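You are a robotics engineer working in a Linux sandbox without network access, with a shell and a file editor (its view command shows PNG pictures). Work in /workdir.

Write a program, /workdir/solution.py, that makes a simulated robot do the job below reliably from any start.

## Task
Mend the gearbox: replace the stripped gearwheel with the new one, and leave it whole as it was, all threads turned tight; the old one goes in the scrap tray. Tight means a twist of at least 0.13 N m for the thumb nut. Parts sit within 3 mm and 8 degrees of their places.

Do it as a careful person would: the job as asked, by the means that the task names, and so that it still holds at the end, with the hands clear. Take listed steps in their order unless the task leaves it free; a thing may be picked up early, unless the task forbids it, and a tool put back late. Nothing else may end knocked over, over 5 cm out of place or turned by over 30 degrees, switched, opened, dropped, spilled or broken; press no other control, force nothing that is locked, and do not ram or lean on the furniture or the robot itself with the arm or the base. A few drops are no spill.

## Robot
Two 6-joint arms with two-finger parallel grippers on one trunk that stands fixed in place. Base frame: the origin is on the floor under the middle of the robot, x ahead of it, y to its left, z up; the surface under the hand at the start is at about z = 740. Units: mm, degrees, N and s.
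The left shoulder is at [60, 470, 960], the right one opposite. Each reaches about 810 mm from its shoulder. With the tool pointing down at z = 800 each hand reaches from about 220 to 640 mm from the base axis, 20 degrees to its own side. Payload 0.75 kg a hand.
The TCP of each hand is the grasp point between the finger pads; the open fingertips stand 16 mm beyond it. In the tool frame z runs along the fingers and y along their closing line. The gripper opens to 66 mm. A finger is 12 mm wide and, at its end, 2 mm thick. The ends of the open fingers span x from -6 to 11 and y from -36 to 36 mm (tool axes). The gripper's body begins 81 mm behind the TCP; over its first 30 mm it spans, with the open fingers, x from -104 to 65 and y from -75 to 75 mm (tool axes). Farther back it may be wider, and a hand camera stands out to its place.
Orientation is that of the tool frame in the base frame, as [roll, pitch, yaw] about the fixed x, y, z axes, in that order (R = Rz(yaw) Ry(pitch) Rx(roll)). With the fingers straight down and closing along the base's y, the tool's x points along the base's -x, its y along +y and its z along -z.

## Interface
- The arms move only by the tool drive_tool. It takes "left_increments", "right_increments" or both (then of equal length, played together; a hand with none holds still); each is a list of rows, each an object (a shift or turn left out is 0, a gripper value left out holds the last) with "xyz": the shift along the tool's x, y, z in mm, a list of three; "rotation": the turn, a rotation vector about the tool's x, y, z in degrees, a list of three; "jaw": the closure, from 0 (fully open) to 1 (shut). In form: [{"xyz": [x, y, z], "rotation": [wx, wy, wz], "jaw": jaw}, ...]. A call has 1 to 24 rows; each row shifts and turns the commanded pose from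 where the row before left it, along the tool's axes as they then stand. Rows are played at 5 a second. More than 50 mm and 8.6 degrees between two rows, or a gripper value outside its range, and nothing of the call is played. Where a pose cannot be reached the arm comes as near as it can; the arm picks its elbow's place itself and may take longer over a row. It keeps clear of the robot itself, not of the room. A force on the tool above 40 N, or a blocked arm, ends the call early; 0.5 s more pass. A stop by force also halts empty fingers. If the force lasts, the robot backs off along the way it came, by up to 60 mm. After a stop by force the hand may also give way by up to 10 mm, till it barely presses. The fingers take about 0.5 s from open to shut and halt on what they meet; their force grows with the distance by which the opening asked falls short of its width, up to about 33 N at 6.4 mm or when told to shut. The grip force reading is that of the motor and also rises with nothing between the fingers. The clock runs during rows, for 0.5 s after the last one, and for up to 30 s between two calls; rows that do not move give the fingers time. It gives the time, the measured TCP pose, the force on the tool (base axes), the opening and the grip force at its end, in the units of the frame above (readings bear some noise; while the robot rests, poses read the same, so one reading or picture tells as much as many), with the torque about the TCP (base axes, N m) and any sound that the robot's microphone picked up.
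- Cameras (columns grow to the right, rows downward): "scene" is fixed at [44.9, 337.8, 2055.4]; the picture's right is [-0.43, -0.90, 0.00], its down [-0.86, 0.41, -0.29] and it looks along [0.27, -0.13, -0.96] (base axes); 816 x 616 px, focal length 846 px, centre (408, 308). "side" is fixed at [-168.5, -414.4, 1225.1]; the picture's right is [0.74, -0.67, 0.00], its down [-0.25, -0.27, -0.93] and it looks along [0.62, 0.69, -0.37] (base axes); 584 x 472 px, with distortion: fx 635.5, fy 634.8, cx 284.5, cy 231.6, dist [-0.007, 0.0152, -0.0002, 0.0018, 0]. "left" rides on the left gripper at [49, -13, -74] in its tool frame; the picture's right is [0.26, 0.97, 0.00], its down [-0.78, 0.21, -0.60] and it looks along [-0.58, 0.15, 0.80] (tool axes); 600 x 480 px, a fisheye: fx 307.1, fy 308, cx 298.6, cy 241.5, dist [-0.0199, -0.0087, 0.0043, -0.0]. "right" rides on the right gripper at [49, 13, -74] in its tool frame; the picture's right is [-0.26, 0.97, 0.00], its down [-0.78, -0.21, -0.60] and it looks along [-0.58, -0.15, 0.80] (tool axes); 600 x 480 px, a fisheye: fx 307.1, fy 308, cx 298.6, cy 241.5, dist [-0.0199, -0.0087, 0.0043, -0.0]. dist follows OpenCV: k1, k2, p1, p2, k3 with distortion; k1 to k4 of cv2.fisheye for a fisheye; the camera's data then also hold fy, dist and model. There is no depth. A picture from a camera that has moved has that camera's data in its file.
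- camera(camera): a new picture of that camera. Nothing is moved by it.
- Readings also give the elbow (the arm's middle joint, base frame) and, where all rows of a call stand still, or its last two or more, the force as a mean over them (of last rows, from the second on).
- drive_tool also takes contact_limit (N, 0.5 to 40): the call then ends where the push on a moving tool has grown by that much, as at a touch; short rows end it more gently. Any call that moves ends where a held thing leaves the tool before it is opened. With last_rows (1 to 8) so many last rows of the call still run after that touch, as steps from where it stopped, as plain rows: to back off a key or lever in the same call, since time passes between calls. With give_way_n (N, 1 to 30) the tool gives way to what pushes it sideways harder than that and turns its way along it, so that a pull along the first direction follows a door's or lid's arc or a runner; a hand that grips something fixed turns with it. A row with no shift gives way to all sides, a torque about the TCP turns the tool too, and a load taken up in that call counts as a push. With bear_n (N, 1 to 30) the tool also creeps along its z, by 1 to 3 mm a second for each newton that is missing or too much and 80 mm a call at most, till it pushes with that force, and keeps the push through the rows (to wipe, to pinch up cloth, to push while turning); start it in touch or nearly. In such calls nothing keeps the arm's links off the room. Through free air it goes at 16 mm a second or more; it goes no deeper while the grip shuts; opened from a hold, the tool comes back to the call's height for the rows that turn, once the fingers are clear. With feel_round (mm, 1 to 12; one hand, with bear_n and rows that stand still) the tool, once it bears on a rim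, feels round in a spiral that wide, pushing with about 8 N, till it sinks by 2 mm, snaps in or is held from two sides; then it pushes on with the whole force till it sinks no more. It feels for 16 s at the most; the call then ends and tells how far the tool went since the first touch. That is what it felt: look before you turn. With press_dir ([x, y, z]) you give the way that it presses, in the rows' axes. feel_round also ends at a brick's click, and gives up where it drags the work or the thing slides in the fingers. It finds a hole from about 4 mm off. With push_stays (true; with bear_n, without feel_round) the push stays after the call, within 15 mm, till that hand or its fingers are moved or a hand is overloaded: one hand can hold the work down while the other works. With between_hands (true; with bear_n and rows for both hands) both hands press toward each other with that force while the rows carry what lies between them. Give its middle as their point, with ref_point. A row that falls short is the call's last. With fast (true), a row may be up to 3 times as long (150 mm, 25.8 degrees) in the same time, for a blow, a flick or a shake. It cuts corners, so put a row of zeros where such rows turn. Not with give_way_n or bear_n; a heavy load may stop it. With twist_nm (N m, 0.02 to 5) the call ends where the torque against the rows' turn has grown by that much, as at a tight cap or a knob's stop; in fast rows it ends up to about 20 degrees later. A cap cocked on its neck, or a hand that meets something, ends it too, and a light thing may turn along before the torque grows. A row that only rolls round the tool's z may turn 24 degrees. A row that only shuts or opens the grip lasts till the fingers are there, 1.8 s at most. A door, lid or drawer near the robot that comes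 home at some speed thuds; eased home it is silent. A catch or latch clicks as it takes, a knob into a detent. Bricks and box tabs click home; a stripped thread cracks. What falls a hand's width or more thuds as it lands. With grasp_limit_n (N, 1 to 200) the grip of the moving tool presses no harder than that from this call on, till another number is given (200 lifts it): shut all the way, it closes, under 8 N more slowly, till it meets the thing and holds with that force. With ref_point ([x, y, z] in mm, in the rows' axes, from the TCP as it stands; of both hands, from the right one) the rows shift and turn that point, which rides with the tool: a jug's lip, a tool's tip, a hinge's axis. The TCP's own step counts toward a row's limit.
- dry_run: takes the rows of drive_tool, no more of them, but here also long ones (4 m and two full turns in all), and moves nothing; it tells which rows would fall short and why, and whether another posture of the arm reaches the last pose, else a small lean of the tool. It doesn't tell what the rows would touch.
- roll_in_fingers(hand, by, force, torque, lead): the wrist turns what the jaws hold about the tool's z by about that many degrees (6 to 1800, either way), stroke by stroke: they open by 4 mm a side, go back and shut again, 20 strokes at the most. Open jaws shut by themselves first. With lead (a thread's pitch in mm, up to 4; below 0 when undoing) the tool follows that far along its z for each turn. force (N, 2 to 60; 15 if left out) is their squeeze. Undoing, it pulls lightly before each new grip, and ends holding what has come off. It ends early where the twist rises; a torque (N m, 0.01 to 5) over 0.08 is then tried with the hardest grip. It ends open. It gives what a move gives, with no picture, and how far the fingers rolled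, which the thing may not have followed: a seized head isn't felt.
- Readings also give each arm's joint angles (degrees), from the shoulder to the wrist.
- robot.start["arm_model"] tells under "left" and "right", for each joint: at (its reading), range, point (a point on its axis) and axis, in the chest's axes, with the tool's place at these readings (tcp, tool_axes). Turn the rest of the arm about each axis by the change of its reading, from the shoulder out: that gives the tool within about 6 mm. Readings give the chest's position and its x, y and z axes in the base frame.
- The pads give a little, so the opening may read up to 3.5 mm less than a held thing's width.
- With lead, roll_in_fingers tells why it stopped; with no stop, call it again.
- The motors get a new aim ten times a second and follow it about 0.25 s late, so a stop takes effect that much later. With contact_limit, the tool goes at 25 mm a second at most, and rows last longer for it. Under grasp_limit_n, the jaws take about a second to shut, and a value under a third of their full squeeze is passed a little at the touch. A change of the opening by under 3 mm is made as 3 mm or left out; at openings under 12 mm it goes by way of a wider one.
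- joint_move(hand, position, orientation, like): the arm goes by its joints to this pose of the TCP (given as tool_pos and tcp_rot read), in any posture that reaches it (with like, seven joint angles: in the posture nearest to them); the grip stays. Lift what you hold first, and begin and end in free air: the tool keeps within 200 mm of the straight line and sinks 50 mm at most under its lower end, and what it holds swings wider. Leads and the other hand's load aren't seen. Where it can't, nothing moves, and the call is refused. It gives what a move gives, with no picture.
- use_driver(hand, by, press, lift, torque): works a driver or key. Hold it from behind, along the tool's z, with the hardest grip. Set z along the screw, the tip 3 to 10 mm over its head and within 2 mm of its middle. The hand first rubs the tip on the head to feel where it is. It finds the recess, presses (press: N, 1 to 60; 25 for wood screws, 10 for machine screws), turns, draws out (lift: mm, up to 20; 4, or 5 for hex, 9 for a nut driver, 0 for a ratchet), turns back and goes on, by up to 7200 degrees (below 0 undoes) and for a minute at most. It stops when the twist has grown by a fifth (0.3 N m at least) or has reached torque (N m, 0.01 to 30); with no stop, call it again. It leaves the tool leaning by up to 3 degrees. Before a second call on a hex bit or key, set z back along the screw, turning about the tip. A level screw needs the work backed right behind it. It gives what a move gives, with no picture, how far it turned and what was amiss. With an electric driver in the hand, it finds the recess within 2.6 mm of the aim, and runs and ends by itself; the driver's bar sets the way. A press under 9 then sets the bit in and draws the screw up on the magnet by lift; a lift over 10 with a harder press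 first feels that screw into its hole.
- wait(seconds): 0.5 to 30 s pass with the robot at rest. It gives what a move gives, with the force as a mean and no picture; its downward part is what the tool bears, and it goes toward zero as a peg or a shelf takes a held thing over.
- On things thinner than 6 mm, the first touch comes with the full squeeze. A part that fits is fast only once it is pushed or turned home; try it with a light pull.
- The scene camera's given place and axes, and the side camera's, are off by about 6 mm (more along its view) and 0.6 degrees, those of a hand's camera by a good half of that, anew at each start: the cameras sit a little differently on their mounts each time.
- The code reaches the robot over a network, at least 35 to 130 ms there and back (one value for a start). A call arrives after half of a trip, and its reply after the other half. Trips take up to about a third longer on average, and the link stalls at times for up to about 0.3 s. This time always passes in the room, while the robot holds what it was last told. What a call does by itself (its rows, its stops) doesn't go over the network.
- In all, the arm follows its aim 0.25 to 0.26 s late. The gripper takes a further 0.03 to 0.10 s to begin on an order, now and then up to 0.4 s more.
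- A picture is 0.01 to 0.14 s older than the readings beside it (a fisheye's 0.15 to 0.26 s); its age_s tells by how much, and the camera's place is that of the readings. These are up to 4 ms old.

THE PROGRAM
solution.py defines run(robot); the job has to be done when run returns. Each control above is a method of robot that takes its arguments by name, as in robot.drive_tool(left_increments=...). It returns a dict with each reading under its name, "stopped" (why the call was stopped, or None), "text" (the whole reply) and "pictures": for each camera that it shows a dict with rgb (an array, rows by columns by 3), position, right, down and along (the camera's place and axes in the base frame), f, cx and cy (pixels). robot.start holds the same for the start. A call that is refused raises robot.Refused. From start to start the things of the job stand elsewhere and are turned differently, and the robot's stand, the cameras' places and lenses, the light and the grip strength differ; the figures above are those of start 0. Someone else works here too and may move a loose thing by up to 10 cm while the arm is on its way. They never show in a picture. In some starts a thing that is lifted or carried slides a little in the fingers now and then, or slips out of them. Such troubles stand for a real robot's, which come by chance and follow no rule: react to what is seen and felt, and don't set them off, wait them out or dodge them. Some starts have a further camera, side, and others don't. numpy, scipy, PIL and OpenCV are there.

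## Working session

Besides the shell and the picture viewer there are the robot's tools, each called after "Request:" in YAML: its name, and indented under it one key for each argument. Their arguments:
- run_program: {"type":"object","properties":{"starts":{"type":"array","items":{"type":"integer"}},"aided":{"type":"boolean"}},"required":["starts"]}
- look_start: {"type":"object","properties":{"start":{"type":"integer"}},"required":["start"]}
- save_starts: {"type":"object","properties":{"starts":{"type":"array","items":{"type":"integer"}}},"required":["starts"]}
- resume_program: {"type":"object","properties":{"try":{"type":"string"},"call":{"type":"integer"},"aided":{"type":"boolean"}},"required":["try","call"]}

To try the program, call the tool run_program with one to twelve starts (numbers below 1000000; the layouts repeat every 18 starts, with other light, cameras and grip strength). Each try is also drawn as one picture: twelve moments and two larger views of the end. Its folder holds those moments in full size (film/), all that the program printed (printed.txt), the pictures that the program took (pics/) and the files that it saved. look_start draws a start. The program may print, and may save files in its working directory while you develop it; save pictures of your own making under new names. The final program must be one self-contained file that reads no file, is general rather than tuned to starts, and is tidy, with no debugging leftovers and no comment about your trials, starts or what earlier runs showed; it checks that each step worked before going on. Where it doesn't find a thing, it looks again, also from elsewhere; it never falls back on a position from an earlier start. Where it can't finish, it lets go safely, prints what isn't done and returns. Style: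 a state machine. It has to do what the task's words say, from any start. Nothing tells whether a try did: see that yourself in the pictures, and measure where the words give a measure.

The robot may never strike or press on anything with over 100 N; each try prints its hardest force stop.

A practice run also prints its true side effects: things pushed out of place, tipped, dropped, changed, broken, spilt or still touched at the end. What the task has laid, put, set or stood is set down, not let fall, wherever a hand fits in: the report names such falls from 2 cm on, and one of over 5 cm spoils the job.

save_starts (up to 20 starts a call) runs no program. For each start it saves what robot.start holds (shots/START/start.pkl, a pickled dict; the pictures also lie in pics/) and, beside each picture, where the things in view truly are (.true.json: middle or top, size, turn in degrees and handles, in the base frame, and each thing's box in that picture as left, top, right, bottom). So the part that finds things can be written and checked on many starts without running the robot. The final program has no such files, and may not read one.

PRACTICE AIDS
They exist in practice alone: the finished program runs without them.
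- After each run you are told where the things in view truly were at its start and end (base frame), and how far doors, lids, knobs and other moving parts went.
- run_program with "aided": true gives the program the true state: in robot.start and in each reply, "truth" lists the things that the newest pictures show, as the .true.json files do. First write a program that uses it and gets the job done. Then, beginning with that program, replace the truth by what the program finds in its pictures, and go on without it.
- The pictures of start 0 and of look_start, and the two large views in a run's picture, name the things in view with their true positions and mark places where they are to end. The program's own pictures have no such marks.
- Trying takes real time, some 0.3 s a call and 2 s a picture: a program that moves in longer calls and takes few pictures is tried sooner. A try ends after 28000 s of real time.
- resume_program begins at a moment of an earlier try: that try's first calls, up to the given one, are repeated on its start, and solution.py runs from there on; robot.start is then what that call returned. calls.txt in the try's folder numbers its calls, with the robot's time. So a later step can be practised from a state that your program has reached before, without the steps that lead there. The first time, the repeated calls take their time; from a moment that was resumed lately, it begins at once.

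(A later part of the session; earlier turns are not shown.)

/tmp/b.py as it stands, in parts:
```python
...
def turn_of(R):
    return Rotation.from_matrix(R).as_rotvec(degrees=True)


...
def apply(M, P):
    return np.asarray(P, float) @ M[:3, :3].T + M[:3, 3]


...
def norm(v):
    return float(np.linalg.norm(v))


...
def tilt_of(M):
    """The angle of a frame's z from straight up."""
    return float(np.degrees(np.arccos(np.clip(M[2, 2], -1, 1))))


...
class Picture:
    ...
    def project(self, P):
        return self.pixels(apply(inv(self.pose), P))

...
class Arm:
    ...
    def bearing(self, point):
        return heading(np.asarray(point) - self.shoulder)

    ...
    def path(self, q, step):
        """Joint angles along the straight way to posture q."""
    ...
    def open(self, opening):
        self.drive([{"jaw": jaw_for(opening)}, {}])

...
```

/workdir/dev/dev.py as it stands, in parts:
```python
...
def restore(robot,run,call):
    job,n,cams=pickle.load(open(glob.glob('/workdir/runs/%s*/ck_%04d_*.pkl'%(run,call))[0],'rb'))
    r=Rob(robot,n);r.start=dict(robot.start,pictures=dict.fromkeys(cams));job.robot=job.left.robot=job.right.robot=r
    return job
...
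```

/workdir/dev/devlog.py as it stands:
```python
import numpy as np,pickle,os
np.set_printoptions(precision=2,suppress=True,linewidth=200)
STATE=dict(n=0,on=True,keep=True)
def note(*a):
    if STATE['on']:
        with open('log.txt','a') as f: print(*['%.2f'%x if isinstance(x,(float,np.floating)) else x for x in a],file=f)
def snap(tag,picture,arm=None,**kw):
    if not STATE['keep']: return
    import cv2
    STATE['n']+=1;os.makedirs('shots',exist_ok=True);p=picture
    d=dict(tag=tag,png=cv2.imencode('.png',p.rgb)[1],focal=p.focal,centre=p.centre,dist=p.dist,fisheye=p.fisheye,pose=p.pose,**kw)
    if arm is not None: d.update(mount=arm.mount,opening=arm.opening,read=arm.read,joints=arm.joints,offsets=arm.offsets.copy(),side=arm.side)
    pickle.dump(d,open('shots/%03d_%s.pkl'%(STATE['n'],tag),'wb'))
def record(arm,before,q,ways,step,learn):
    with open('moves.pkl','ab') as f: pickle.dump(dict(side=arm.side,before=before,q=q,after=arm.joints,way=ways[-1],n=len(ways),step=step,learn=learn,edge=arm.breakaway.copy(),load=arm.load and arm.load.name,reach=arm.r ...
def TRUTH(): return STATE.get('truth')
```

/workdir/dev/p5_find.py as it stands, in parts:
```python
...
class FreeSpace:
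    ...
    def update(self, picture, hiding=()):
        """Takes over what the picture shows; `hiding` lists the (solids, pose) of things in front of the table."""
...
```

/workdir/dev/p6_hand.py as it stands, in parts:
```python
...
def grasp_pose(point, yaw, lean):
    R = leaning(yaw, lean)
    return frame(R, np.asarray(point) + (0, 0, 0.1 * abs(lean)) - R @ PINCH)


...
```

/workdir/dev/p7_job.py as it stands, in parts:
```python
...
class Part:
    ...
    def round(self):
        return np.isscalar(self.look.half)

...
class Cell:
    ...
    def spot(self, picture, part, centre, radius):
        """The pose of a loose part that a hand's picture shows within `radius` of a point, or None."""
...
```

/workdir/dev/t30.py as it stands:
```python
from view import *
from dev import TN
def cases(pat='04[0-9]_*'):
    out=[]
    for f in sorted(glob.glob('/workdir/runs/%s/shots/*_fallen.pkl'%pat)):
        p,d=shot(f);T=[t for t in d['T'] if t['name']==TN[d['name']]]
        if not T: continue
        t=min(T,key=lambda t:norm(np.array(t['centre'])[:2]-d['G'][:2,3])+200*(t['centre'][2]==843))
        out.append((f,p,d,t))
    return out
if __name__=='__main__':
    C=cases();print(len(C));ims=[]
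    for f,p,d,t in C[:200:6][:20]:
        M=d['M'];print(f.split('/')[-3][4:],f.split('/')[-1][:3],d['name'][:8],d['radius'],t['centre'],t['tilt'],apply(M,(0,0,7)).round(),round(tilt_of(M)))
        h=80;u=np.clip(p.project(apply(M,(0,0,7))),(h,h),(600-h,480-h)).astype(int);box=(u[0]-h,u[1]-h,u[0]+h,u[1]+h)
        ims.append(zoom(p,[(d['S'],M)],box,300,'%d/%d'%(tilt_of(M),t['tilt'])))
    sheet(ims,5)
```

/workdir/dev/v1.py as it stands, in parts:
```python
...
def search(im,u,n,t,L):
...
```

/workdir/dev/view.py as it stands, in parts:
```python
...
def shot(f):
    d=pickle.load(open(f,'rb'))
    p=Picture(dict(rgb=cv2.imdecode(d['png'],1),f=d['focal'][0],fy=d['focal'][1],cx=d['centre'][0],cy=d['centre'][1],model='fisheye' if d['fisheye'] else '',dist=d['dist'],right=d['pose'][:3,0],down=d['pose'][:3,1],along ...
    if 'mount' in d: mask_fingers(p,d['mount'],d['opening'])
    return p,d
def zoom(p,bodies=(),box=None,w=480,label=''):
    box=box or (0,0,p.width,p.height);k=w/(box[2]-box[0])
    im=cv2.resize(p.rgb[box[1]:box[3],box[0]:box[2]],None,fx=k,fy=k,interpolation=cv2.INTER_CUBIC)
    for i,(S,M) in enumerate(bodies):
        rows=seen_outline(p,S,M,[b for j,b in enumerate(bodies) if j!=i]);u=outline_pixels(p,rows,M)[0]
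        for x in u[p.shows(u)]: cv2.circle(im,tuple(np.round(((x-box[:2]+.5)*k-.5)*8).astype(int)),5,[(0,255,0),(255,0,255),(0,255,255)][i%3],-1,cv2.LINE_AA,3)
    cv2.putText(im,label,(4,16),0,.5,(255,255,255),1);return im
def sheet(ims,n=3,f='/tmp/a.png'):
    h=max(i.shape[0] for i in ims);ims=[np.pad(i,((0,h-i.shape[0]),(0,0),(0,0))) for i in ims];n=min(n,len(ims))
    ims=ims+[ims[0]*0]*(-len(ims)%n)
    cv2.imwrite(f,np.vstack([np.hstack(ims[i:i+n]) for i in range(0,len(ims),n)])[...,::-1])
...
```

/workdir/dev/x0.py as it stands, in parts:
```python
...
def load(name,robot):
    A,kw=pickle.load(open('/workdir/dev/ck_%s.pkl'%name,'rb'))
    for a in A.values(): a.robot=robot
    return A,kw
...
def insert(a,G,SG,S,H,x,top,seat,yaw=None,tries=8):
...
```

```bash
cd /workdir/runs; awk '/== D1/,/== J2/' 041_start8/log.txt | grep -v "fix \|score\|parking" | cut -c1-230 | head -40; echo; awk '/== D4/,/== J5/' 041_start2/log.txt | grep -v "fix \|score\|parking" | cut -c1-230 | head -20
```

```text
== D1 call 184 clock 333.80
   fallen left thumb nut [(1.1, array([397., 444., 757.]), 177), (1.1, array([397., 444., 757.]), 176), (1.1, array([397., 444., 757.]), 176)]
   spot new gearwheel 0.83 [ 0.88 -2.38  3.12 -0.57 -0.31 88.18]
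   fallen left thumb nut [(1.02, array([397., 445., 754.]), 178), (1.02, array([397., 445., 754.]), 178), (1.01, array([397., 445., 754.]), 178)]
   grasp cost 174.88
   closer 0.80 [-0.07  0.73 -1.96 -0.66  2.54 -0.01]
   closer 0.85 [-0.26  0.09  0.35  0.69 -1.06  0.  ]
   grasp left thumb nut 25.80 -40 [ 1.01  0.31 -0.9  -0.04 -0.12 -0.13]
   held 0.83 chg [ 0.27 -0.23 -0.03  0.38 -0.    0.32] at [7.22 0.15 7.13] 25.30
   held 0.76 chg [ 0.39 -0.12 -0.46  0.03  2.02  0.05] at [7.62 0.03 6.67] 25.30
   set down left thumb nut 61.77 -90 182.06 [ 0.72 -1.3  -0.58  0.13  1.01 -1.22]
   fallen left thumb nut [(0.84, array([462., 374., 740.]), 100), (0.76, array([461., 372., 741.]), 117), (0.62, array([457., 377., 733.]), 62)]
   spot new gearwheel 0.88 [ 0.32 -0.17 -0.6   0.23  0.33  0.  ]
   fallen left thumb nut [(0.73, array([471., 373., 746.]), 142), (0.71, array([469., 370., 748.]), 137), (0.66, array([466., 377., 750.]), 159)]
   grasp cost 164.00
   closer 0.51 [-10.93   2.45  -2.41   2.59   0.74  -1.47]
   closer 0.49 [-0.27 -0.41  1.53 -5.47  0.19  3.87]
   grasp left thumb nut 151.14 0 [ 2.76  1.16  7.21 -0.82 -0.99  1.21]
TROUBLE the fingers have missed the left thumb nut
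   fallen left thumb nut [(0.85, array([470., 380., 748.]), 104), (0.82, array([472., 381., 747.]), 141), (0.79, array([468., 377., 739.]), 114)]
   spot new gearwheel 0.84 [ 1.9   0.06 -0.38  0.1   0.1   0.  ]
   fallen left thumb nut [(0.67, array([465., 380., 747.]), 94), (0.66, array([463., 382., 768.]), 136), (0.63, array([473., 373., 746.]), 123)]
TROUBLE the left thumb nut is not where it seemed to be
   fallen left thumb nut [(0.62, array([480., 377., 749.]), 67), (0.6, array([472., 373., 745.]), 58)]
   fallen left thumb nut [(0.92, array([474., 369., 737.]), 136), (0.85, array([466., 370., 748.]), 86), (0.84, array([460., 378., 755.]), 111)]
   spot new gearwheel 0.84 [-1.19  1.53 -0.51 -0.28 -0.2  -0.  ]
   fallen left thumb nut [(0.8, array([464., 370., 752.]), 90), (0.65, array([470., 371., 752.]), 147), (0.64, array([474., 370., 739.]), 90)]
TROUBLE the left thumb nut is not where it seemed to be
RESULT [([461.0, 381.0, 753.0], 90), ([375.0, 28.0, 843.0], 0)]
== J2 call 269 clock 491.10

== D4 call 317 clock 575.60
   fallen left thumb nut [(0.76, array([527., -25., 753.]), 143), (0.75, array([532., -27., 736.]), 2), (0.75, array([532., -27., 736.]), 2)]
   fallen left thumb nut [(0.74, array([529., -26., 741.]), 1), (0.63, array([541., -30., 728.]), 18), (0.63, array([536., -28., 748.]), 59)]
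   grasp cost 47.72
   closer 0.66 [ 0.32  1.4   0.05  0.32 -0.01 -0.  ]
   closer 0.62 [-0.21  0.05 -1.59 -0.33 -0.48 -0.  ]
   grasp left thumb nut -46.62 30 [ 0.27 -0.73  1.78 -0.06 -0.04  0.  ]
   held 0.51 chg [-1.67  0.6  -0.43 -1.67 -0.14  0.95] at [ 4.18  0.56 21.49] 25.10
   held 0.52 chg [ 0.65 -0.77  0.96  1.74  3.43 -1.13] at [ 4.84 -0.21 22.45] 25.10
   set down left thumb nut 21.76 0 19.09 [-0.38 -1.59 -1.73 -0.02  1.57 -2.34]
RESULT [([430.0, 304.0, 747.0], 180), ([347.0, 4.0, 843.0], 0)]
== J5 call 347 clock 631.10
```

```bash
cd /workdir/runs; for x in "3 D5 RESULT" "5 D3 RESULT" "7 D4 RESULT" "5 D1 RESULT" "1 D5 TROUBLE"; do set -- $x; echo "#### $x"; awk "/== $2/,/$3/" 041_start$1/log.txt | grep -v "fix \|score\|parking\|spot " | cut -c1-150 | head -19; done
```

```text
#### 3 D5 RESULT
== D5 call 367 clock 640.50
   fallen new gearwheel [(0.51, array([317.,  39., 851.]), 63), (0.46, array([346.,  26., 794.]), 115), (0.4, array([337.,  30., 812.]), 116)]
   fallen new gearwheel [(0.99, array([222.,  52., 741.]), 1), (0.99, array([222.,  52., 741.]), 1), (0.99, array([222.,  52., 741.]), 1)]
   fallen new gearwheel [(1.01, array([221.,  49., 738.]), 1), (1.01, array([221.,  49., 738.]), 1), (1.01, array([221.,  49., 738.]), 1)]
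   grasp cost 0.00
   closer 0.87 [ 0.23 -0.65  3.29  0.18  0.02 -0.  ]
   closer 0.84 [-0.45  0.73  0.06  0.18  0.1   0.  ]
   grasp new gearwheel -69.08 0 [-7.68 20.01 91.79  4.45  1.74  0.14]
TROUBLE the fingers have missed the new gearwheel
   grasp cost 0.00
   closer 0.81 [-0.96  0.14 -1.05  0.37 -0.3  -0.  ]
   closer 0.80 [-0.7   0.31  0.56  0.42  0.01  0.  ]
   grasp new gearwheel -68.92 0 [-7.42 20.64 90.47  4.66  1.73  0.17]
TROUBLE the fingers have missed the new gearwheel
   slanted 0.75 0.74 4.56
   grasp cost 0.00
   closer 0.79 [-1.33  0.43 -0.9   0.21 -0.25 -0.  ]
   closer 0.82 [-0.32  0.01  0.63  0.5   0.02  0.  ]
   grasp new gearwheel -68.87 0 [-7.54 20.33 89.8   4.85  1.8   0.12]
#### 5 D3 RESULT
== D3 call 339 clock 612.70
   fallen left thumb nut [(1.08, array([233., 102., 752.]), 179), (1.07, array([233., 102., 752.]), 178), (1.07, array([233., 102., 753.]), 178)]
   fallen left thumb nut [(1.17, array([232.,  99., 752.]), 178), (1.17, array([232.,  99., 752.]), 178), (1.17, array([232.,  99., 752.]), 178)]
   grasp cost 174.44
   closer 0.74 [-0.53  0.36  0.51  3.38  1.    0.08]
   closer 0.75 [-0.15 -0.08 -0.16  0.88  0.07  0.01]
   grasp left thumb nut -80.13 -40 [-3.69  8.62 39.31  4.32  2.2  -0.41]
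TROUBLE the fingers have missed the left thumb nut
   fallen left thumb nut []
   fallen left thumb nut [(0.93, array([233.,  97., 750.]), 174), (0.93, array([233.,  98., 750.]), 175), (0.93, array([233.,  98., 751.]), 175)]
   fallen left thumb nut [(1.2, array([232.,  99., 753.]), 178), (1.19, array([232.,  99., 753.]), 178), (1.19, array([232.,  99., 753.]), 178)]
   grasp cost 174.44
   closer 0.75 [-0.42  0.14  0.81  2.27 -2.14  0.05]
   closer 0.77 [-0.37  0.41 -1.57  0.76  1.71  0.08]
   grasp left thumb nut -80.14 -40 [-7.58 17.85 38.26  4.34  2.71 -0.95]
TROUBLE the fingers have missed the left thumb nut
   fallen left thumb nut []
   fallen left thumb nut []
   fallen left thumb nut []
#### 7 D4 RESULT
== D4 call 298 clock 520.50
   fallen left thumb nut [(1.04, array([196.,  50., 749.]), 177), (1.03, array([196.,  50., 749.]), 177), (1.03, array([196.,  51., 749.]), 177)]
   fallen left thumb nut [(1.16, array([198.,  53., 754.]), 177), (1.15, array([198.,  53., 754.]), 176), (1.15, array([198.,  53., 754.]), 176)]
   grasp cost 175.77
   closer 0.71 [-0.89 -0.29 -1.55  2.42 -5.03  0.04]
   closer 0.70 [-0.35  0.33  1.17 -2.21 -3.55 -0.15]
   grasp left thumb nut -131.71 -40 [ 1.24 10.92 91.53  4.11  0.59 -0.75]
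TROUBLE the fingers have missed the left thumb nut
   fallen left thumb nut [(0.72, array([340.,  96., 800.]), 85), (0.7, array([352., 103., 804.]), 130), (0.68, array([363.,  67., 802.]), 116)]
   fallen left thumb nut []
   fallen left thumb nut []
   fallen left thumb nut []
   fallen left thumb nut []
   fallen left thumb nut [(0.97, array([198.,  53., 758.]), 173), (0.96, array([199.,  53., 760.]), 168), (0.95, array([199.,  53., 760.]), 168)]
   fallen left thumb nut [(0.91, array([196.,  52., 738.]), 6), (0.91, array([197.,  53., 740.]), 1), (0.91, array([196.,  53., 740.]), 5)]
   grasp cost 0.00
   closer 0.82 [ 1.03  1.66  0.45 -0.15  0.38 -0.  ]
   closer 0.85 [-2.39 -1.25  0.16 -0.08  0.39 -0.  ]
   grasp left thumb nut -71.99 0 [  6.3  131.45 129.65  31.48  12.43 -11.14]
#### 5 D1 RESULT
== D1 call 178 clock 321.10
   fallen left thumb nut [(1.01, array([369., 422., 754.]), 178), (1.01, array([369., 422., 754.]), 177), (1.01, array([369., 422., 754.]), 177)]
   fallen left thumb nut [(1.06, array([368., 422., 753.]), 178), (1.06, array([368., 422., 754.]), 178), (1.05, array([368., 422., 754.]), 178)]
   grasp cost 175.32
   closer 0.83 [-0.01 -1.88 -1.38  5.68  2.25  0.12]
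   closer 0.85 [-0.25  0.45 -0.41 -2.93  1.23  0.13]
   grasp left thumb nut -53.90 -40 [ 0.1  -0.29 -0.91 -0.05  0.11 -0.18]
   held 0.77 chg [ 0.36 -0.11 -0.11 -0.4  -1.42 -0.33] at [6.52 0.09 6.51] 25.40
   held 0.80 chg [ 0.25 -0.01 -0.2   0.23  2.56  0.19] at [6.76 0.08 6.31] 25.40
   set down left thumb nut 58.30 -90 182.81 [-0.04 -0.8  -1.25  0.23  1.13 -1.33]
   fallen left thumb nut [(0.89, array([711., 347., 745.]), 175), (0.88, array([712., 347., 744.]), 175), (0.85, array([715., 347., 741.]), 174)]
  !! 217 400.80 stopped in row 6 (left hand): the force on the tool passed its limit at 40 N (the readings are from after the stop); the commanded pos
TROUBLE the left arm was stopped: stopped in row 6 (left hand): the force on the tool passed its limit at 40 N (the readings are from after the stop);
   fallen left thumb nut []
   fallen left thumb nut []
   fallen left thumb nut []
   fallen left thumb nut []
   fallen left thumb nut []
   fallen left thumb nut [(1.12, array([478., 337., 753.]), 89), (0.76, array([490., 353., 750.]), 89), (0.73, array([475., 344., 771.]), 156)]
#### 1 D5 TROUBLE
== D5 call 374 clock 653.60
   fallen new gearwheel []
   fallen new gearwheel [(0.45, array([326., 129., 824.]), 5), (0.44, array([326., 125., 836.]), 159), (0.44, array([326., 125., 836.]), 160)]
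   fallen new gearwheel []
   fallen new gearwheel [(0.5, array([294., 101., 812.]), 57), (0.46, array([297., 104., 813.]), 41), (0.46, array([307.,  99., 841.]), 81)]
   fallen new gearwheel [(0.41, array([380.,  32., 813.]), 89)]
   fallen new gearwheel [(0.41, array([397.,   7., 779.]), 72), (0.37, array([418.,   8., 779.]), 135), (0.37, array([406.,  20., 784.]), 117)]
   fallen new gearwheel [(0.54, array([326., 108., 840.]), 86), (0.48, array([335.,  85., 824.]), 67), (0.45, array([327.,  79., 815.]), 96)]
   fallen new gearwheel [(0.33, array([398., -19., 778.]), 134)]
   fallen new gearwheel [(0.53, array([309.,  85., 810.]), 62), (0.48, array([300., 100., 821.]), 64), (0.47, array([295., 103., 815.]), 63)]
   fallen new gearwheel []
   fallen new gearwheel [(0.66, array([316., 133., 798.]), 8), (0.57, array([333., 139., 816.]), 59), (0.56, array([324., 127., 799.]), 38)]
   fallen new gearwheel [(0.4, array([301., 136., 820.]), 94), (0.39, array([303., 132., 854.]), 140), (0.38, array([294., 128., 856.]), 137)]
TROUBLE the new gearwheel is not where it seemed to be
```

```bash
cd /workdir/runs; grep -l "left the tool" */printed.txt | head -30; for d in $(grep -l "left the tool" */log.txt | xargs -n1 dirname); do echo "## $d"; grep -B4 -A4 "left the tool" $d/log.txt | grep "LIFTED\|LOST\|held \|grasp \|TRUE" | cut -c1-260 | head -4; done 2>/dev/null | head -70
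```

```text
022_start6/printed.txt
026_start0/printed.txt
028_start1/printed.txt
028_start14/printed.txt
028_start6/printed.txt
031_start1/printed.txt
036_start5/printed.txt
036_start6/printed.txt
036_start8/printed.txt
037_start57/printed.txt
037_start60/printed.txt
040_start0/printed.txt
040_start4/printed.txt
041_start11/printed.txt
## 022_start6
   grasp bearing bar -132.31 0 [ 0.31 -0.99  2.06 -0.3  -0.43 -1.93]
   held 0.84 chg [-0.24  0.42 -0.15  0.27  0.27  0.44] at [ 1.29 -0.02 18.7 ] 21.30
  !! 210 405.40 stopped in row 6 (left hand): the held thing left the tool; the commanded pose is now the measured one []
## 026_start0
  TRUE [('gearbox bed', [352.0, 121.0, 799.0], -69.0, 0), ('thumb nut', [463.0, 405.0, 747.0], -152.0, 0), ('thumb nut', [375.0, 63.0, 843.0], 38.0, 0)]
  TRUE [('gearbox bed', [349.0, 119.0, 799.0], -71.0, 0), ('thumb nut', [463.0, 405.0, 747.0], -152.0, 0), ('thumb nut', [369.0, 61.0, 843.0], 33.0, 0)]
  !! 359 631.10 stopped in row 3 (left hand): the held thing left the tool; the commanded pose is now the measured one []
## 028_start1
   grasp bearing bar -69.63 0 [-0.09 -0.17 -0.57  0.14 -0.03 -0.13]
   LIFTED bearing bar -1.08 0.89 [ 3.32  0.04  0.37 -0.34 -3.76  0.05]
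   held 0.84 chg [-0.04 -0.52 -0.39 -0.41  0.62 -0.01] at [ 1.18 -0.09 16.09] 21.30
  !! 217 397.80 stopped in row 5 (left hand): the held thing left the tool; the commanded pose is now the measured one ['heard: thud']
## 028_start14
   grasp bearing bar -78.55 0 [-0.13 -0.49  1.33 -0.01  0.13 -0.03]
   LIFTED bearing bar -2.41 0.88 [ 2.19  0.48  0.11  0.79 -1.85  0.03]
   held 0.83 chg [ 0.34 -0.05 -0.7   0.91  0.44 -0.14] at [ 1.79 -0.1  17.74] 21.10
  !! 164 303.70 stopped in row 7 (left hand): the held thing left the tool; the commanded pose is now the measured one ['heard: thud']
## 028_start6
  !! 433 721.00 stopped in row 6 (left hand): the held thing left the tool; the commanded pose is now the measured one []
TROUBLE the left arm was stopped: stopped in row 6 (left hand): the held thing left the tool; the commanded pose is now the measured one
  TRUE [('gearbox bed', [398.0, 86.0, 799.0], -141.0, 0), ('gearwheel', [385.0, 76.0, 817.0], -92.0, 0), ('bearing bar', [398.0, 87.0, 831.0], 39.0, 0), ('thumb nut', [456.0, 473.0, 747.0], -107.0, 0), ('thumb nut', [350.0, 47.0, 843.0], 37.0, 0), ('stripped g
  !! 537 860.00 stopped in row 2 (left hand): the held thing left the tool; the commanded pose is now the measured one []
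## 031_start1
   grasp bearing bar -61.42 0 [-0.15 -0.41  1.23 -0.03 -0.02  0.07]
  !! 206 378.30 stopped in row 13 (left hand): the held thing left the tool; the commanded pose is now the measured one []
TROUBLE the left arm was stopped: stopped in row 13 (left hand): the held thing left the tool; the commanded pose is now the measured one
  TRUE [('gearbox bed', [331.0, 63.0, 799.0], -63.0, 0), ('gearwheel', [436.0, 366.0, 748.0], -84.0, 0), ('bearing bar', [331.0, 62.0, 831.0], -62.0, 0), ('thumb nut', [445.0, 453.0, 747.0], -104.0, 0), ('thumb nut', [345.0, 480.0, 747.0], -24.0, 0), ('strippe
## 036_start5
  !! 471 787.50 stopped in row 2 (left hand): the held thing left the tool; the commanded pose is now the measured one []
TROUBLE the left arm was stopped: stopped in row 2 (left hand): the held thing left the tool; the commanded pose is now the measured one
  TRUE [('gearbox bed', [400.0, 69.0, 799.0], -135.0, 0), ('gearwheel', [388.0, 57.0, 817.0], 19.0, 0), ('bearing bar', [401.0, 69.0, 831.0], -135.0, 0), ('thumb nut', [468.0, 340.0, 747.0], 132.0, 0), ('thumb nut', [356.0, 25.0, 843.0], 47.0, 0), ('stripped g
## 036_start6
   grasp bearing bar -127.80 0 [-0.3  -0.5  -0.    0.09  0.18  0.15]
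   LIFTED bearing bar 33.80 0.87 0.08
   held 0.81 chg [ 0.26  0.58 -0.28  0.49  0.17  0.07] at [ 1.44 -0.05 16.72] 21.10
  !! 238 403.20 stopped in row 4 (left hand): the held thing left the tool; the commanded pose is now the measured one []
## 036_start8
  !! 142 251.20 stopped in row 10 (left hand): the held thing left the tool; the commanded pose is now the measured one []
TROUBLE the left arm was stopped: stopped in row 10 (left hand): the held thing left the tool; the commanded pose is now the measured one
  TRUE [('gearbox bed', [388.0, 92.0, 802.0], -87.0, 5), ('gearwheel', [493.0, 436.0, 748.0], 116.0, 0), ('bearing bar', [391.0, 92.0, 833.0], -87.0, 5), ('thumb nut', [389.0, 154.0, 851.0], 61.0, 5), ('thumb nut', [396.0, 31.0, 845.0], -87.0, 5), ('stripped g
## 037_start57
   grasp bearing bar -11.41 0 [ 0.59 -0.73  0.28 -0.13 -0.07 -0.12]
   held 0.80 chg [-0.07 -0.22 -0.16 -0.09 -0.22  0.15] at [ 1.86  0.09 17.22] 21.10
  !! 276 489.80 stopped in row 5 (left hand): the held thing left the tool; the commanded pose is now the measured one []
TROUBLE the left arm was stopped: stopped in row 5 (left hand): the held thing left the tool; the commanded pose is now the measured one
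## 037_start60
   grasp new gearwheel -65.79 0 [-0.43  0.62 -1.19  0.2   0.18 -0.32]
   held 0.77 chg [-0.01  1.48 -0.19 -0.35  0.24  0.  ] at [ 0.51 -0.06 15.81] 48.10
  !! 40 59.80 stopped in row 5 (left hand): the held thing left the tool; the commanded pose is now the measured one ['heard: thud']
TROUBLE the left arm was stopped: stopped in row 5 (left hand): the held thing left the tool; the commanded pose is now the measured one
## 040_start0
  !! 121 219.90 stopped in row 8 (left hand): the held thing left the tool; the commanded pose is now the measured one []
TROUBLE before drop the left arm was stopped: stopped in row 8 (left hand): the held thing left the tool; the commanded pose is now the measured one
## 040_start4
  !! 186 349.20 stopped in row 4 (left hand): the held thing left the tool; the commanded pose is now the measured one []
TROUBLE before drop the left arm was stopped: stopped in row 4 (left hand): the held thing left the tool; the commanded pose is now the measured one
## 041_start11
   grasp new gearwheel -96.17 0 [-0.76 -0.61  2.48  0.04  0.08 -0.16]
   held 0.78 chg [-0.07  0.22 -0.2  -0.03  0.49 -0.  ] at [ 2.28  0.02 19.6 ] 48.20
  !! 59 91.00 stopped in row 5 (left hand): the held thing left the tool; the commanded pose is now the measured one ['heard: thud']
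TROUBLE before drop the left arm was stopped: stopped in row 5 (left hand): the held thing left the tool; the commanded pose is now the measured one
```

```bash
cd /workdir/dev; cat > t35.py <<'E'
from t30 import *
ims=[]
C=[c for c in cases('041*') if 60<c[3]['tilt']<120]
print(len(C))
for f,p,d,t in C:
    P=np.array(t['centre'],float);M=d['M']
    if norm(apply(M,(0,0,7))-P)>35 or d['radius']>40: continue
    h=45 if 'nut' in d['name'] else 80;u=np.clip(p.project(apply(M,(0,0,7))),(h,h),(600-h,480-h)).astype(int)
    ims.append(zoom(p,[(d['S'],M)],(u[0]-h,u[1]-h,u[0]+h,u[1]+h),240,f.split('/')[-3][9:]+'/'+f.split('/')[-1][:3]+' %d'%tilt_of(M)))
print(len(ims));sheet(ims[:15],5)
E
python t35.py
```

```text
157
25
```

View /tmp/a.png

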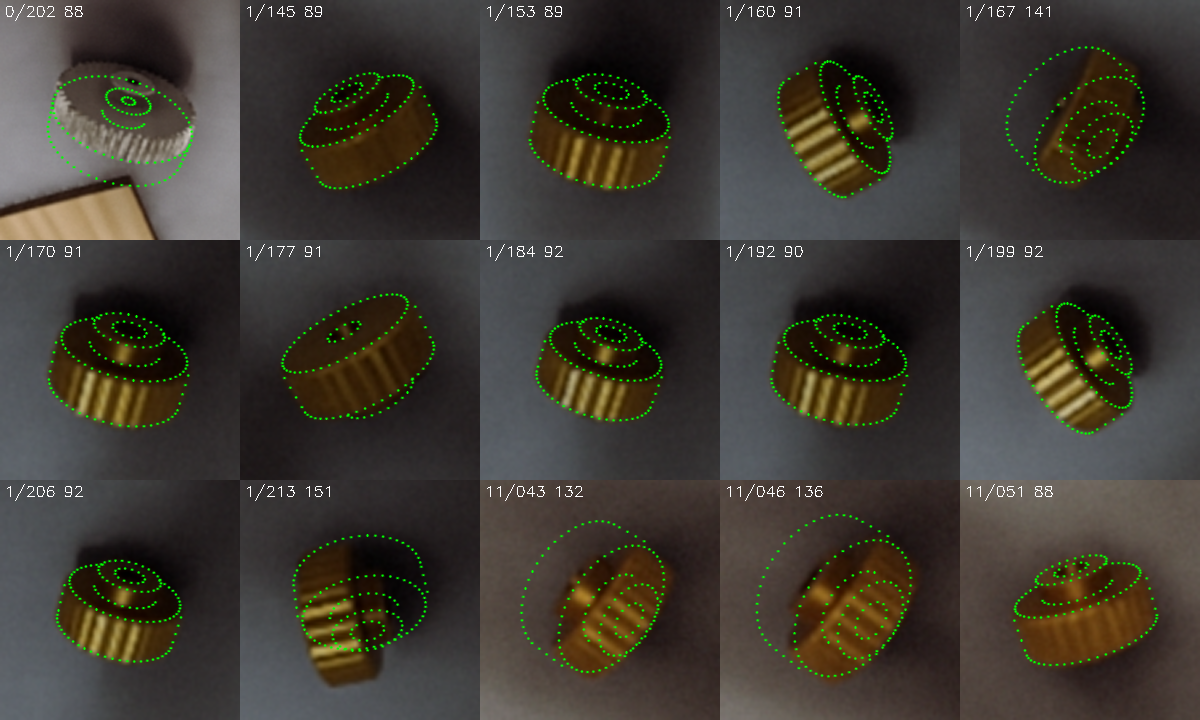

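```bash
cd /workdir/dev; cat > t36.py <<'E'
from t30 import *
import multiprocessing as mp,devlog,os
devlog.STATE.update(on=False,keep=False);cv2.setNumThreads(1)
C=[c for c in cases('041*') if c[2]['radius']==40]
def one(i):
    f,p,d,t=C[i];run=os.path.dirname(os.path.dirname(f))
    job=pickle.load(open(sorted(glob.glob(run+'/ck_*_D*.pkl'))[0],'rb'))[0];job.box=d['box']
    part=job.new_gear if 'gear' in d['name'] else job.nuts[0];part.fallen=True;part.pose=d['G'];part.mounted=False
    M=job.spot(p,part,d['G'][:3,3],40)
    v='none' if M is None else 'FALSE' if norm(apply(M,(0,0,7))[:2]-t['centre'][:2])>32 else 'TILT' if abs(tilt_of(M)-t['tilt'])>12 else 'ok'
    return v,d['name'][-3:],round(t['tilt']/90),round(job.last_merit,2)
with mp.Pool(2) as P: R=P.map(one,range(len(C)),1)
for k in sorted({r[:3] for r in R}): print(k,sorted(r[3] for r in R if r[:3]==k))
E
OMP_NUM_THREADS=1 python t36.py; cd ../runs; awk '/== D6/,/RESULT/' 041_start1/log.txt | grep -v "fix \|score\|spot " | cut -c1-130 | sed -n 1,48p
```

```text
Shell command timed out.
Tool interaction exceeded 880.0 seconds.
```

```bash

```

```text
(no output)
```

```bash
pkill -f t36.py; cd /workdir/dev; python - <<'E'
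s=open('t36.py').read()
s=s.replace("C=[c for c in cases('041*') if c[2]['radius']==40]","C=cases('041*',40);print(len(C),flush=True)").replace("with mp.Pool(2) as P: R=P.map(one,range(len(C)),1)","R=[one(i) for i in range(len(C))]")
open('t36.py','w').write(s)
s=open('t30.py').read()
s=s.replace("def cases(pat='04[0-9]_*'):","def cases(pat='040_*',radius=None):").replace("        p,d=shot(f);T=","        if radius and pickle.load(open(f,'rb'))['radius']!=radius: continue\n        p,d=shot(f);T=")
open('t30.py','w').write(s)
E
free -g | head -2; (OMP_NUM_THREADS=1 timeout 500 python t36.py > /tmp/t36.txt 2>&1 &) ; cd ../runs; awk '/== D6/,/RESULT/' 041_start1/log.txt | grep -v "fix \|score\|spot " | cut -c1-130 | sed -n 1,48p
```

```text
               total        used        free      shared  buff/cache   available
Mem:               3           0           3           0           0           3
== D6 call 499 clock 1005.10
   fallen left thumb nut [(1.05, array([437., 353., 744.]), 175), (1.04, array([437., 353., 744.]), 175), (1.04, array([437., 353.
   fallen left thumb nut [(1.02, array([437., 353., 751.]), 179), (1.02, array([437., 353., 751.]), 179), (1.02, array([437., 353.
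   grasp cost 177.57
   closer 0.80 [ 1.66 -2.95  0.36 -2.35 -0.67 -0.05]
   closer 0.83 [-0.05 -0.57 -0.37  3.29 -0.16  0.07]
   grasp left thumb nut -137.29 -40 [-0.07 -0.02 -0.31 -0.3   0.21  0.38]
   held 0.77 chg [-0.57  0.16 -0.37  0.39 -0.58  0.3 ] at [4.63 0.09 6.35] 25.50
parking left thumb nut [548. 400. 740.] 18.19
parking left thumb nut [484. 400. 740.] 34.07
parking left thumb nut [484. 400. 740.] 34.07
parking left thumb nut [484. 400. 740.] 34.07
   held 0.75 chg [ 0.41 -0.06 -0.18  0.17  1.71  0.15] at [5.04 0.03 6.17] 25.50
   set down left thumb nut 65.63 -90 385.72 [ 0.78 -0.58 -2.71  0.09  1.32 -1.65]
   fallen left thumb nut [(0.78, array([477., 409., 769.]), 134), (0.76, array([477., 409., 769.]), 134), (0.58, array([482., 416.
   fallen left thumb nut [(0.81, array([469., 405., 745.]), 112), (0.8, array([474., 402., 741.]), 129), (0.76, array([468., 408.,
   fallen left thumb nut [(0.93, array([476., 398., 748.]), 89), (0.93, array([476., 398., 748.]), 89), (0.69, array([480., 405., 
   grasp cost 77.66
   closer 0.74 [-2.69  0.6  -2.02 -1.16  0.57 -0.92]
   closer 0.80 [ 0.18 -0.81 -0.99  1.68 -0.84  0.47]
   grasp left thumb nut 64.42 -30 [ 0.31  0.83  0.35  0.44 -0.09 -0.53]
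   held 0.81 chg [-0.   -0.05 -0.09  0.1  -0.37 -0.17] at [ 8.45  0.33 18.61] 25.50
parking left thumb nut [484. 400. 740.] 34.07
parking left thumb nut [484. 400. 740.] 34.07
parking left thumb nut [484. 400. 740.] 34.07
   held 0.65 chg [ 0.08  1.45 -0.34 -0.86  0.63  1.39] at [ 8.53  1.79 18.27] 25.50
   set down left thumb nut -99.37 -90 196.56 [-3.54  0.3  -5.75  0.41  1.91 -1.39]
   fallen left thumb nut [(0.74, array([467., 408., 764.]), 112), (0.55, array([462., 405., 756.]), 49), (0.5, array([470., 419., 
   fallen left thumb nut [(0.94, array([470., 411., 740.]), 92), (0.68, array([460., 407., 753.]), 130), (0.66, array([463., 404.,
   fallen left thumb nut [(0.99, array([469., 411., 748.]), 90), (0.99, array([469., 411., 748.]), 90), (0.71, array([462., 403., 
   grasp cost 53.52
   closer 0.78 [ 3.01  0.27  1.36  3.02 -0.56  1.4 ]
   closer 0.69 [ 0.21 -1.06  1.6  -0.19  0.03 -0.07]
   grasp left thumb nut -100.45 -30 [-0.08 -0.18 -1.   -0.24  0.08 -0.04]
   held 0.73 chg [ 0.04 -1.12  0.04  0.5   0.34 -0.95] at [ 8.46 -1.09 17.33] 25.50
parking left thumb nut [484. 400. 740.] 34.07
parking left thumb nut [484. 400. 740.] 34.07
parking left thumb nut [484. 400. 740.] 34.07
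   held 0.67 chg [-0.06 -0.14 -0.07  0.09 -0.14 -0.19] at [ 8.39 -1.24 17.26] 25.50
   set down left thumb nut -84.37 -90 194.06 [-4.64  1.45 -4.37  0.47  1.54 -0.05]
   fallen left thumb nut [(0.8, array([484., 404., 742.]), 116), (0.77, array([481., 402., 737.]), 129), (0.69, array([485., 412.,
   fallen left thumb nut [(0.92, array([479., 409., 747.]), 92), (0.63, array([482., 405., 752.]), 157), (0.63, array([473., 408.,
   grasp cost 57.37
   closer 0.86 [ 1.28  0.6   1.9   0.9   0.09 -0.19]
   closer 0.73 [-0.18 -0.26  0.67  0.25  0.01  0.29]
   grasp left thumb nut -84.28 -30 [ 0.11 -0.02 -1.76 -0.04  0.03 -0.1 ]
   held 0.62 chg [-0.4  -1.15 -0.23  0.66 -0.35 -1.28] at [ 8.27 -0.73 16.01] 25.50
parking left thumb nut [484. 400. 740.] 34.07
```

```bash
cd /workdir; ls runs/041_start3/*.pkl | head -4; cat /tmp/t36.txt; cat > solution.py <<'E'
import sys;sys.path.insert(0,'/workdir/dev')
import dev,glob
from dev import *
def run(robot):
    n=int(sorted(glob.glob('/workdir/runs/041_start3/ck_*_J0.pkl'))[0].split('ck_')[1][:4])
    job=dev.restore(robot,'041_start3',n);arm=job.left;first=True
    def ok(pose):
        step=inv(arm.aim)@pose
        r=robot.dry_run(left_increments=[{'xyz':step[:3,3].round(1).tolist(),'rotation':turn_of(step[:3,:3]).round(2).tolist()}])
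        return r['text']
    print(ok(grasp_pose((350,50,745),-55,0)));print(ok(grasp_pose((206,47,745),-69,0)));print(ok(grasp_pose((233,101,745),-69,0)))
    out=[]
    for y in (-50,50,100,150,200,260):
        for tw,lean in ((0,0),(90,0),(150,0),(-90,0),(150,12),(150,24),(-150,24),(0,-18)):
            for x in range(180,290,20):
                P=np.array((x,y,745.));out.append((x,y,tw,lean,ok(grasp_pose(P,arm.bearing(P)+tw,lean))))
    pickle.dump(out,open('dry.pkl','wb'))
E
```

```text
runs/041_start3/ck_0000_GET_READY.pkl
runs/041_start3/ck_0016_SURVEY.pkl
runs/041_start3/ck_0027_DRAW_NEAR.pkl
runs/041_start3/ck_0043_J0.pkl
116
```

Request:
resume_program:
  try: "041_start3"
  call: 43
  aided: true

```text
start 3: the program ran to its end; ended at 75 s after 291 calls; force stops 0; side effects: none; picture: runs/042_start3/film.png
truly, at the start (base frame, mm): gearbox bed middle [337.0, 58.0, 799.0], turned -82.0 degrees; idler gear middle [335.0, 75.0, 809.0], turned -82.0 degrees; gearwheel middle [460.0, 145.0, 757.0], turned 149.0 degrees; bearing bar middle [337.0, 58.0, 831.0], turned -82.0 degrees; thumb nut middle [329.0, 120.0, 843.0], turned -82.0 degrees; thumb nut middle [346.0, -3.0, 843.0], turned -82.0 degrees; stripped gearwheel middle [340.0, 42.0, 817.0], turned -82.0 degrees; scrap top [417.0, -159.0, 753.0], turned 156.0 degrees; scrap tray middle [417.0, -159.0, 760.0], turned 156.0 degrees; gearbox work board middle [391.0, -10.0, 744.0], turned -82.0 degrees; gearbox leaflet middle [702.0, 39.0, 873.0], turned -95.0 degrees
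truly, at the end (base frame, mm): gearbox bed middle [329.0, 68.0, 799.0], turned -82.0 degrees; idler gear middle [327.0, 84.0, 809.0], turned -82.0 degrees; gearwheel middle [460.0, 145.0, 757.0], turned 149.0 degrees; bearing bar middle [329.0, 68.0, 831.0], turned -82.0 degrees; thumb nut middle [321.0, 129.0, 843.0], turned -82.0 degrees; thumb nut middle [338.0, 6.0, 843.0], turned -82.0 degrees; stripped gearwheel middle [332.0, 51.0, 817.0], turned -82.0 degrees; scrap top [417.0, -159.0, 753.0], turned 156.0 degrees; gearbox work board middle [391.0, -10.0, 744.0], turned -82.0 degrees; blue club t-shirt middle [464.0, -465.0, 775.0], its own corners (two of the hem, then the upper outer ends) [[488.0, -525.0, 741.0], [441.0, -474.0, 741.0], [475.0, -359.0, 741.0], [503.0, -440.0, 741.0]], the middle of its top edge [486.0, -449.0, 817.0], 17% lying open; scrap tray middle [417.0, -159.0, 760.0], turned 156.0 degrees; gearbox leaflet middle [702.0, 39.0, 873.0], turned -95.0 degrees
every row is in reach
left hand would fall short: row 1 (row 1: the arm would meet the robot's body; short by 54.0 mm and 2.0 degrees; no clear posture reaches the last pose from here)
left hand would fall short: row 1 (row 1: the arm would meet the robot's body; short by 22.0 mm and 1.0 degrees; no clear posture reaches the last pose from here; it does with the tool turned by [-5.0, 14.0, 0.0] degrees about the base axes)
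```

```bash
cd /workdir/dev; cat /tmp/t36.txt; timeout 100 python - <<'E'
import pickle,re
from p8_states import *
D=pickle.load(open('/workdir/runs/042_start3/dry.pkl','rb'))
from collections import defaultdict
T=defaultdict(list)
for x,y,tw,lean,t in D:
    m=re.search(r'short by ([\d.]+)',t);T[tw,lean,y].append('  .' if 'every' in t else ('%3d'%float(m.group(1)) if 'body' in t else '  ?'))
for k in sorted({k[:2] for k in T}): print(k,' | '.join('y%d:'%y+''.join(T[k+(y,)]) for y in (-50,50,100,150,200,260)))
print([t for *_,t in D if 'every' not in t and 'body' not in t][:2])
E
```

```text
116
(-150, 24) y-50: 44  ?  ?  ?  ?  ? | y50: 36 17  .  .  .  . | y100: 34 15  .  .  .  . | y150: 34 13  .  .  .  . | y200: 34 11  .  .  .  . | y260: 32  5  .  .  .  .
(-90, 0) y-50: 82 60 14  .  .  . | y50: 74 55 25  .  .  . | y100: 74 55 29  .  .  . | y150: 78 59 33  .  .  . | y200: 84 65 39  .  .  . | y260: 95 75 49  4  .  .
(0, -18) y-50: 85 64 37  ?  ?  ? | y50: 75 55 32  .  .  . | y100: 74 54 30  .  .  . | y150: 76 55 29  .  .  . | y200: 80 58 28  .  .  . | y260: 87 60 24  .  .  .
(0, 0) y-50: 88 69 46  9  .  . | y50: 79 61 42  8  .  . | y100: 78 59 41  8  .  . | y150: 81 62 42  9  .  . | y200: 86 66 45  9  .  . | y260: 95 73 50  7  .  .
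(90, 0) y-50: 45 26 13  .  .  . | y50: 43 25 11  .  .  . | y100: 44 28 10  .  .  . | y150: 47 32 11  .  .  . | y200: 52 38 16  .  .  . | y260: 61 47 25  .  .  .
(150, 0) y-50: 76 60 43  8  .  . | y50: 69 54 39  6  .  . | y100: 70 54 39  7  .  . | y150: 72 57 42  7  .  . | y200: 79 63 45  7  .  . | y260: 89 72 51  9  .  .
(150, 12) y-50: 78 63 48 14  .  ? | y50: 70 56 42 10  .  . | y100: 71 56 42 10  .  . | y150: 74 59 44 10  .  . | y200: 80 64 48 11  .  . | y260: 89 72 53 12  .  .
(150, 24) y-50: 80 67 54  ?  ?  ? | y50: 72 59 47 16  .  . | y100: 72 58 46 16  .  . | y150: 75 61 48 16  .  . | y200: 80 66 51 17  .  . | y260: 90 74 56 19  .  .
['left hand would fall short: row 1 (row 1: joint 2 at its end (1 is at the shoulder); short by 4.0 mm and 2.0 degrees; no clear posture reaches the last pose from here; it does with the tool turned by [-12.0, -9.0, -2.0] degrees about the base axes)', 'left hand would fall short: row 1 (row 1: joint 2 at its end (1 is at the shoulder); short by 33.0 mm and 17.0 degrees; no clear posture reaches the last pose from here)']
```

View /workdir/start0/pics/000_scene.png

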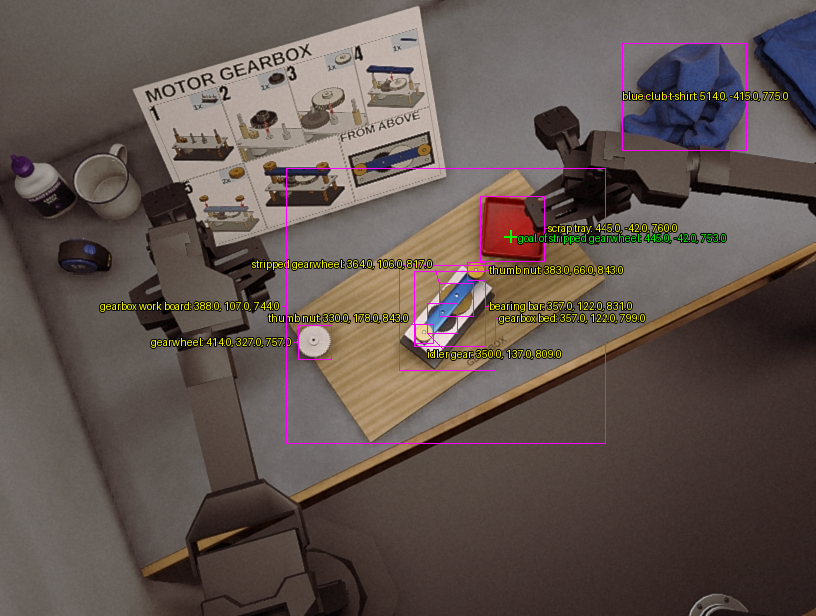

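```bash
sleep 120; cat /tmp/t36.txt; pgrep -f t36.py
```

```text
116
('TILT', 'nut', 1) [0.69, 0.69, 0.73]
('TILT', 'nut', 2) [0.74, 0.91]
('none', 'eel', 0) [0.0, 0.44, 0.5]
('none', 'eel', 1) [0.0]
('none', 'eel', 2) [0.36]
('none', 'nut', 0) [0.0, 0.0, 0.0, 0.42]
('none', 'nut', 1) [0.62, 0.67, 0.68, 0.8]
('ok', 'eel', 0) [0.79, 0.87, 0.88, 0.89, 0.9, 0.91, 0.92, 0.92, 0.94, 0.94, 0.95, 0.95, 0.95, 0.96, 0.97, 0.97, 0.97, 0.98, 0.99, 1.0, 1.0, 1.01, 1.01, 1.03, 1.03, 1.04, 1.05, 1.06, 1.07, 1.07, 1.14]
('ok', 'eel', 1) [0.8]
('ok', 'eel', 2) [0.78, 0.78, 0.79, 0.85]
('ok', 'nut', 0) [0.71, 0.73, 0.74, 0.74, 0.76, 0.76, 0.77, 0.79, 0.79, 0.79, 0.79, 0.81, 0.81, 0.82, 0.87, 0.87, 0.88, 0.89, 0.91, 0.91, 0.92, 0.92, 0.93, 0.94]
('ok', 'nut', 1) [0.82, 0.83, 0.86, 0.91, 0.92, 0.92, 0.93, 0.97, 0.99, 0.99, 1.06, 1.06, 1.09, 1.1, 1.11, 1.27]
('ok', 'nut', 2) [0.72, 0.79, 0.81, 0.87, 0.9, 0.98, 0.98, 0.99, 0.99, 1.01, 1.02, 1.02, 1.02, 1.03, 1.03, 1.03, 1.04, 1.04, 1.06, 1.16, 1.17, 1.2]
```

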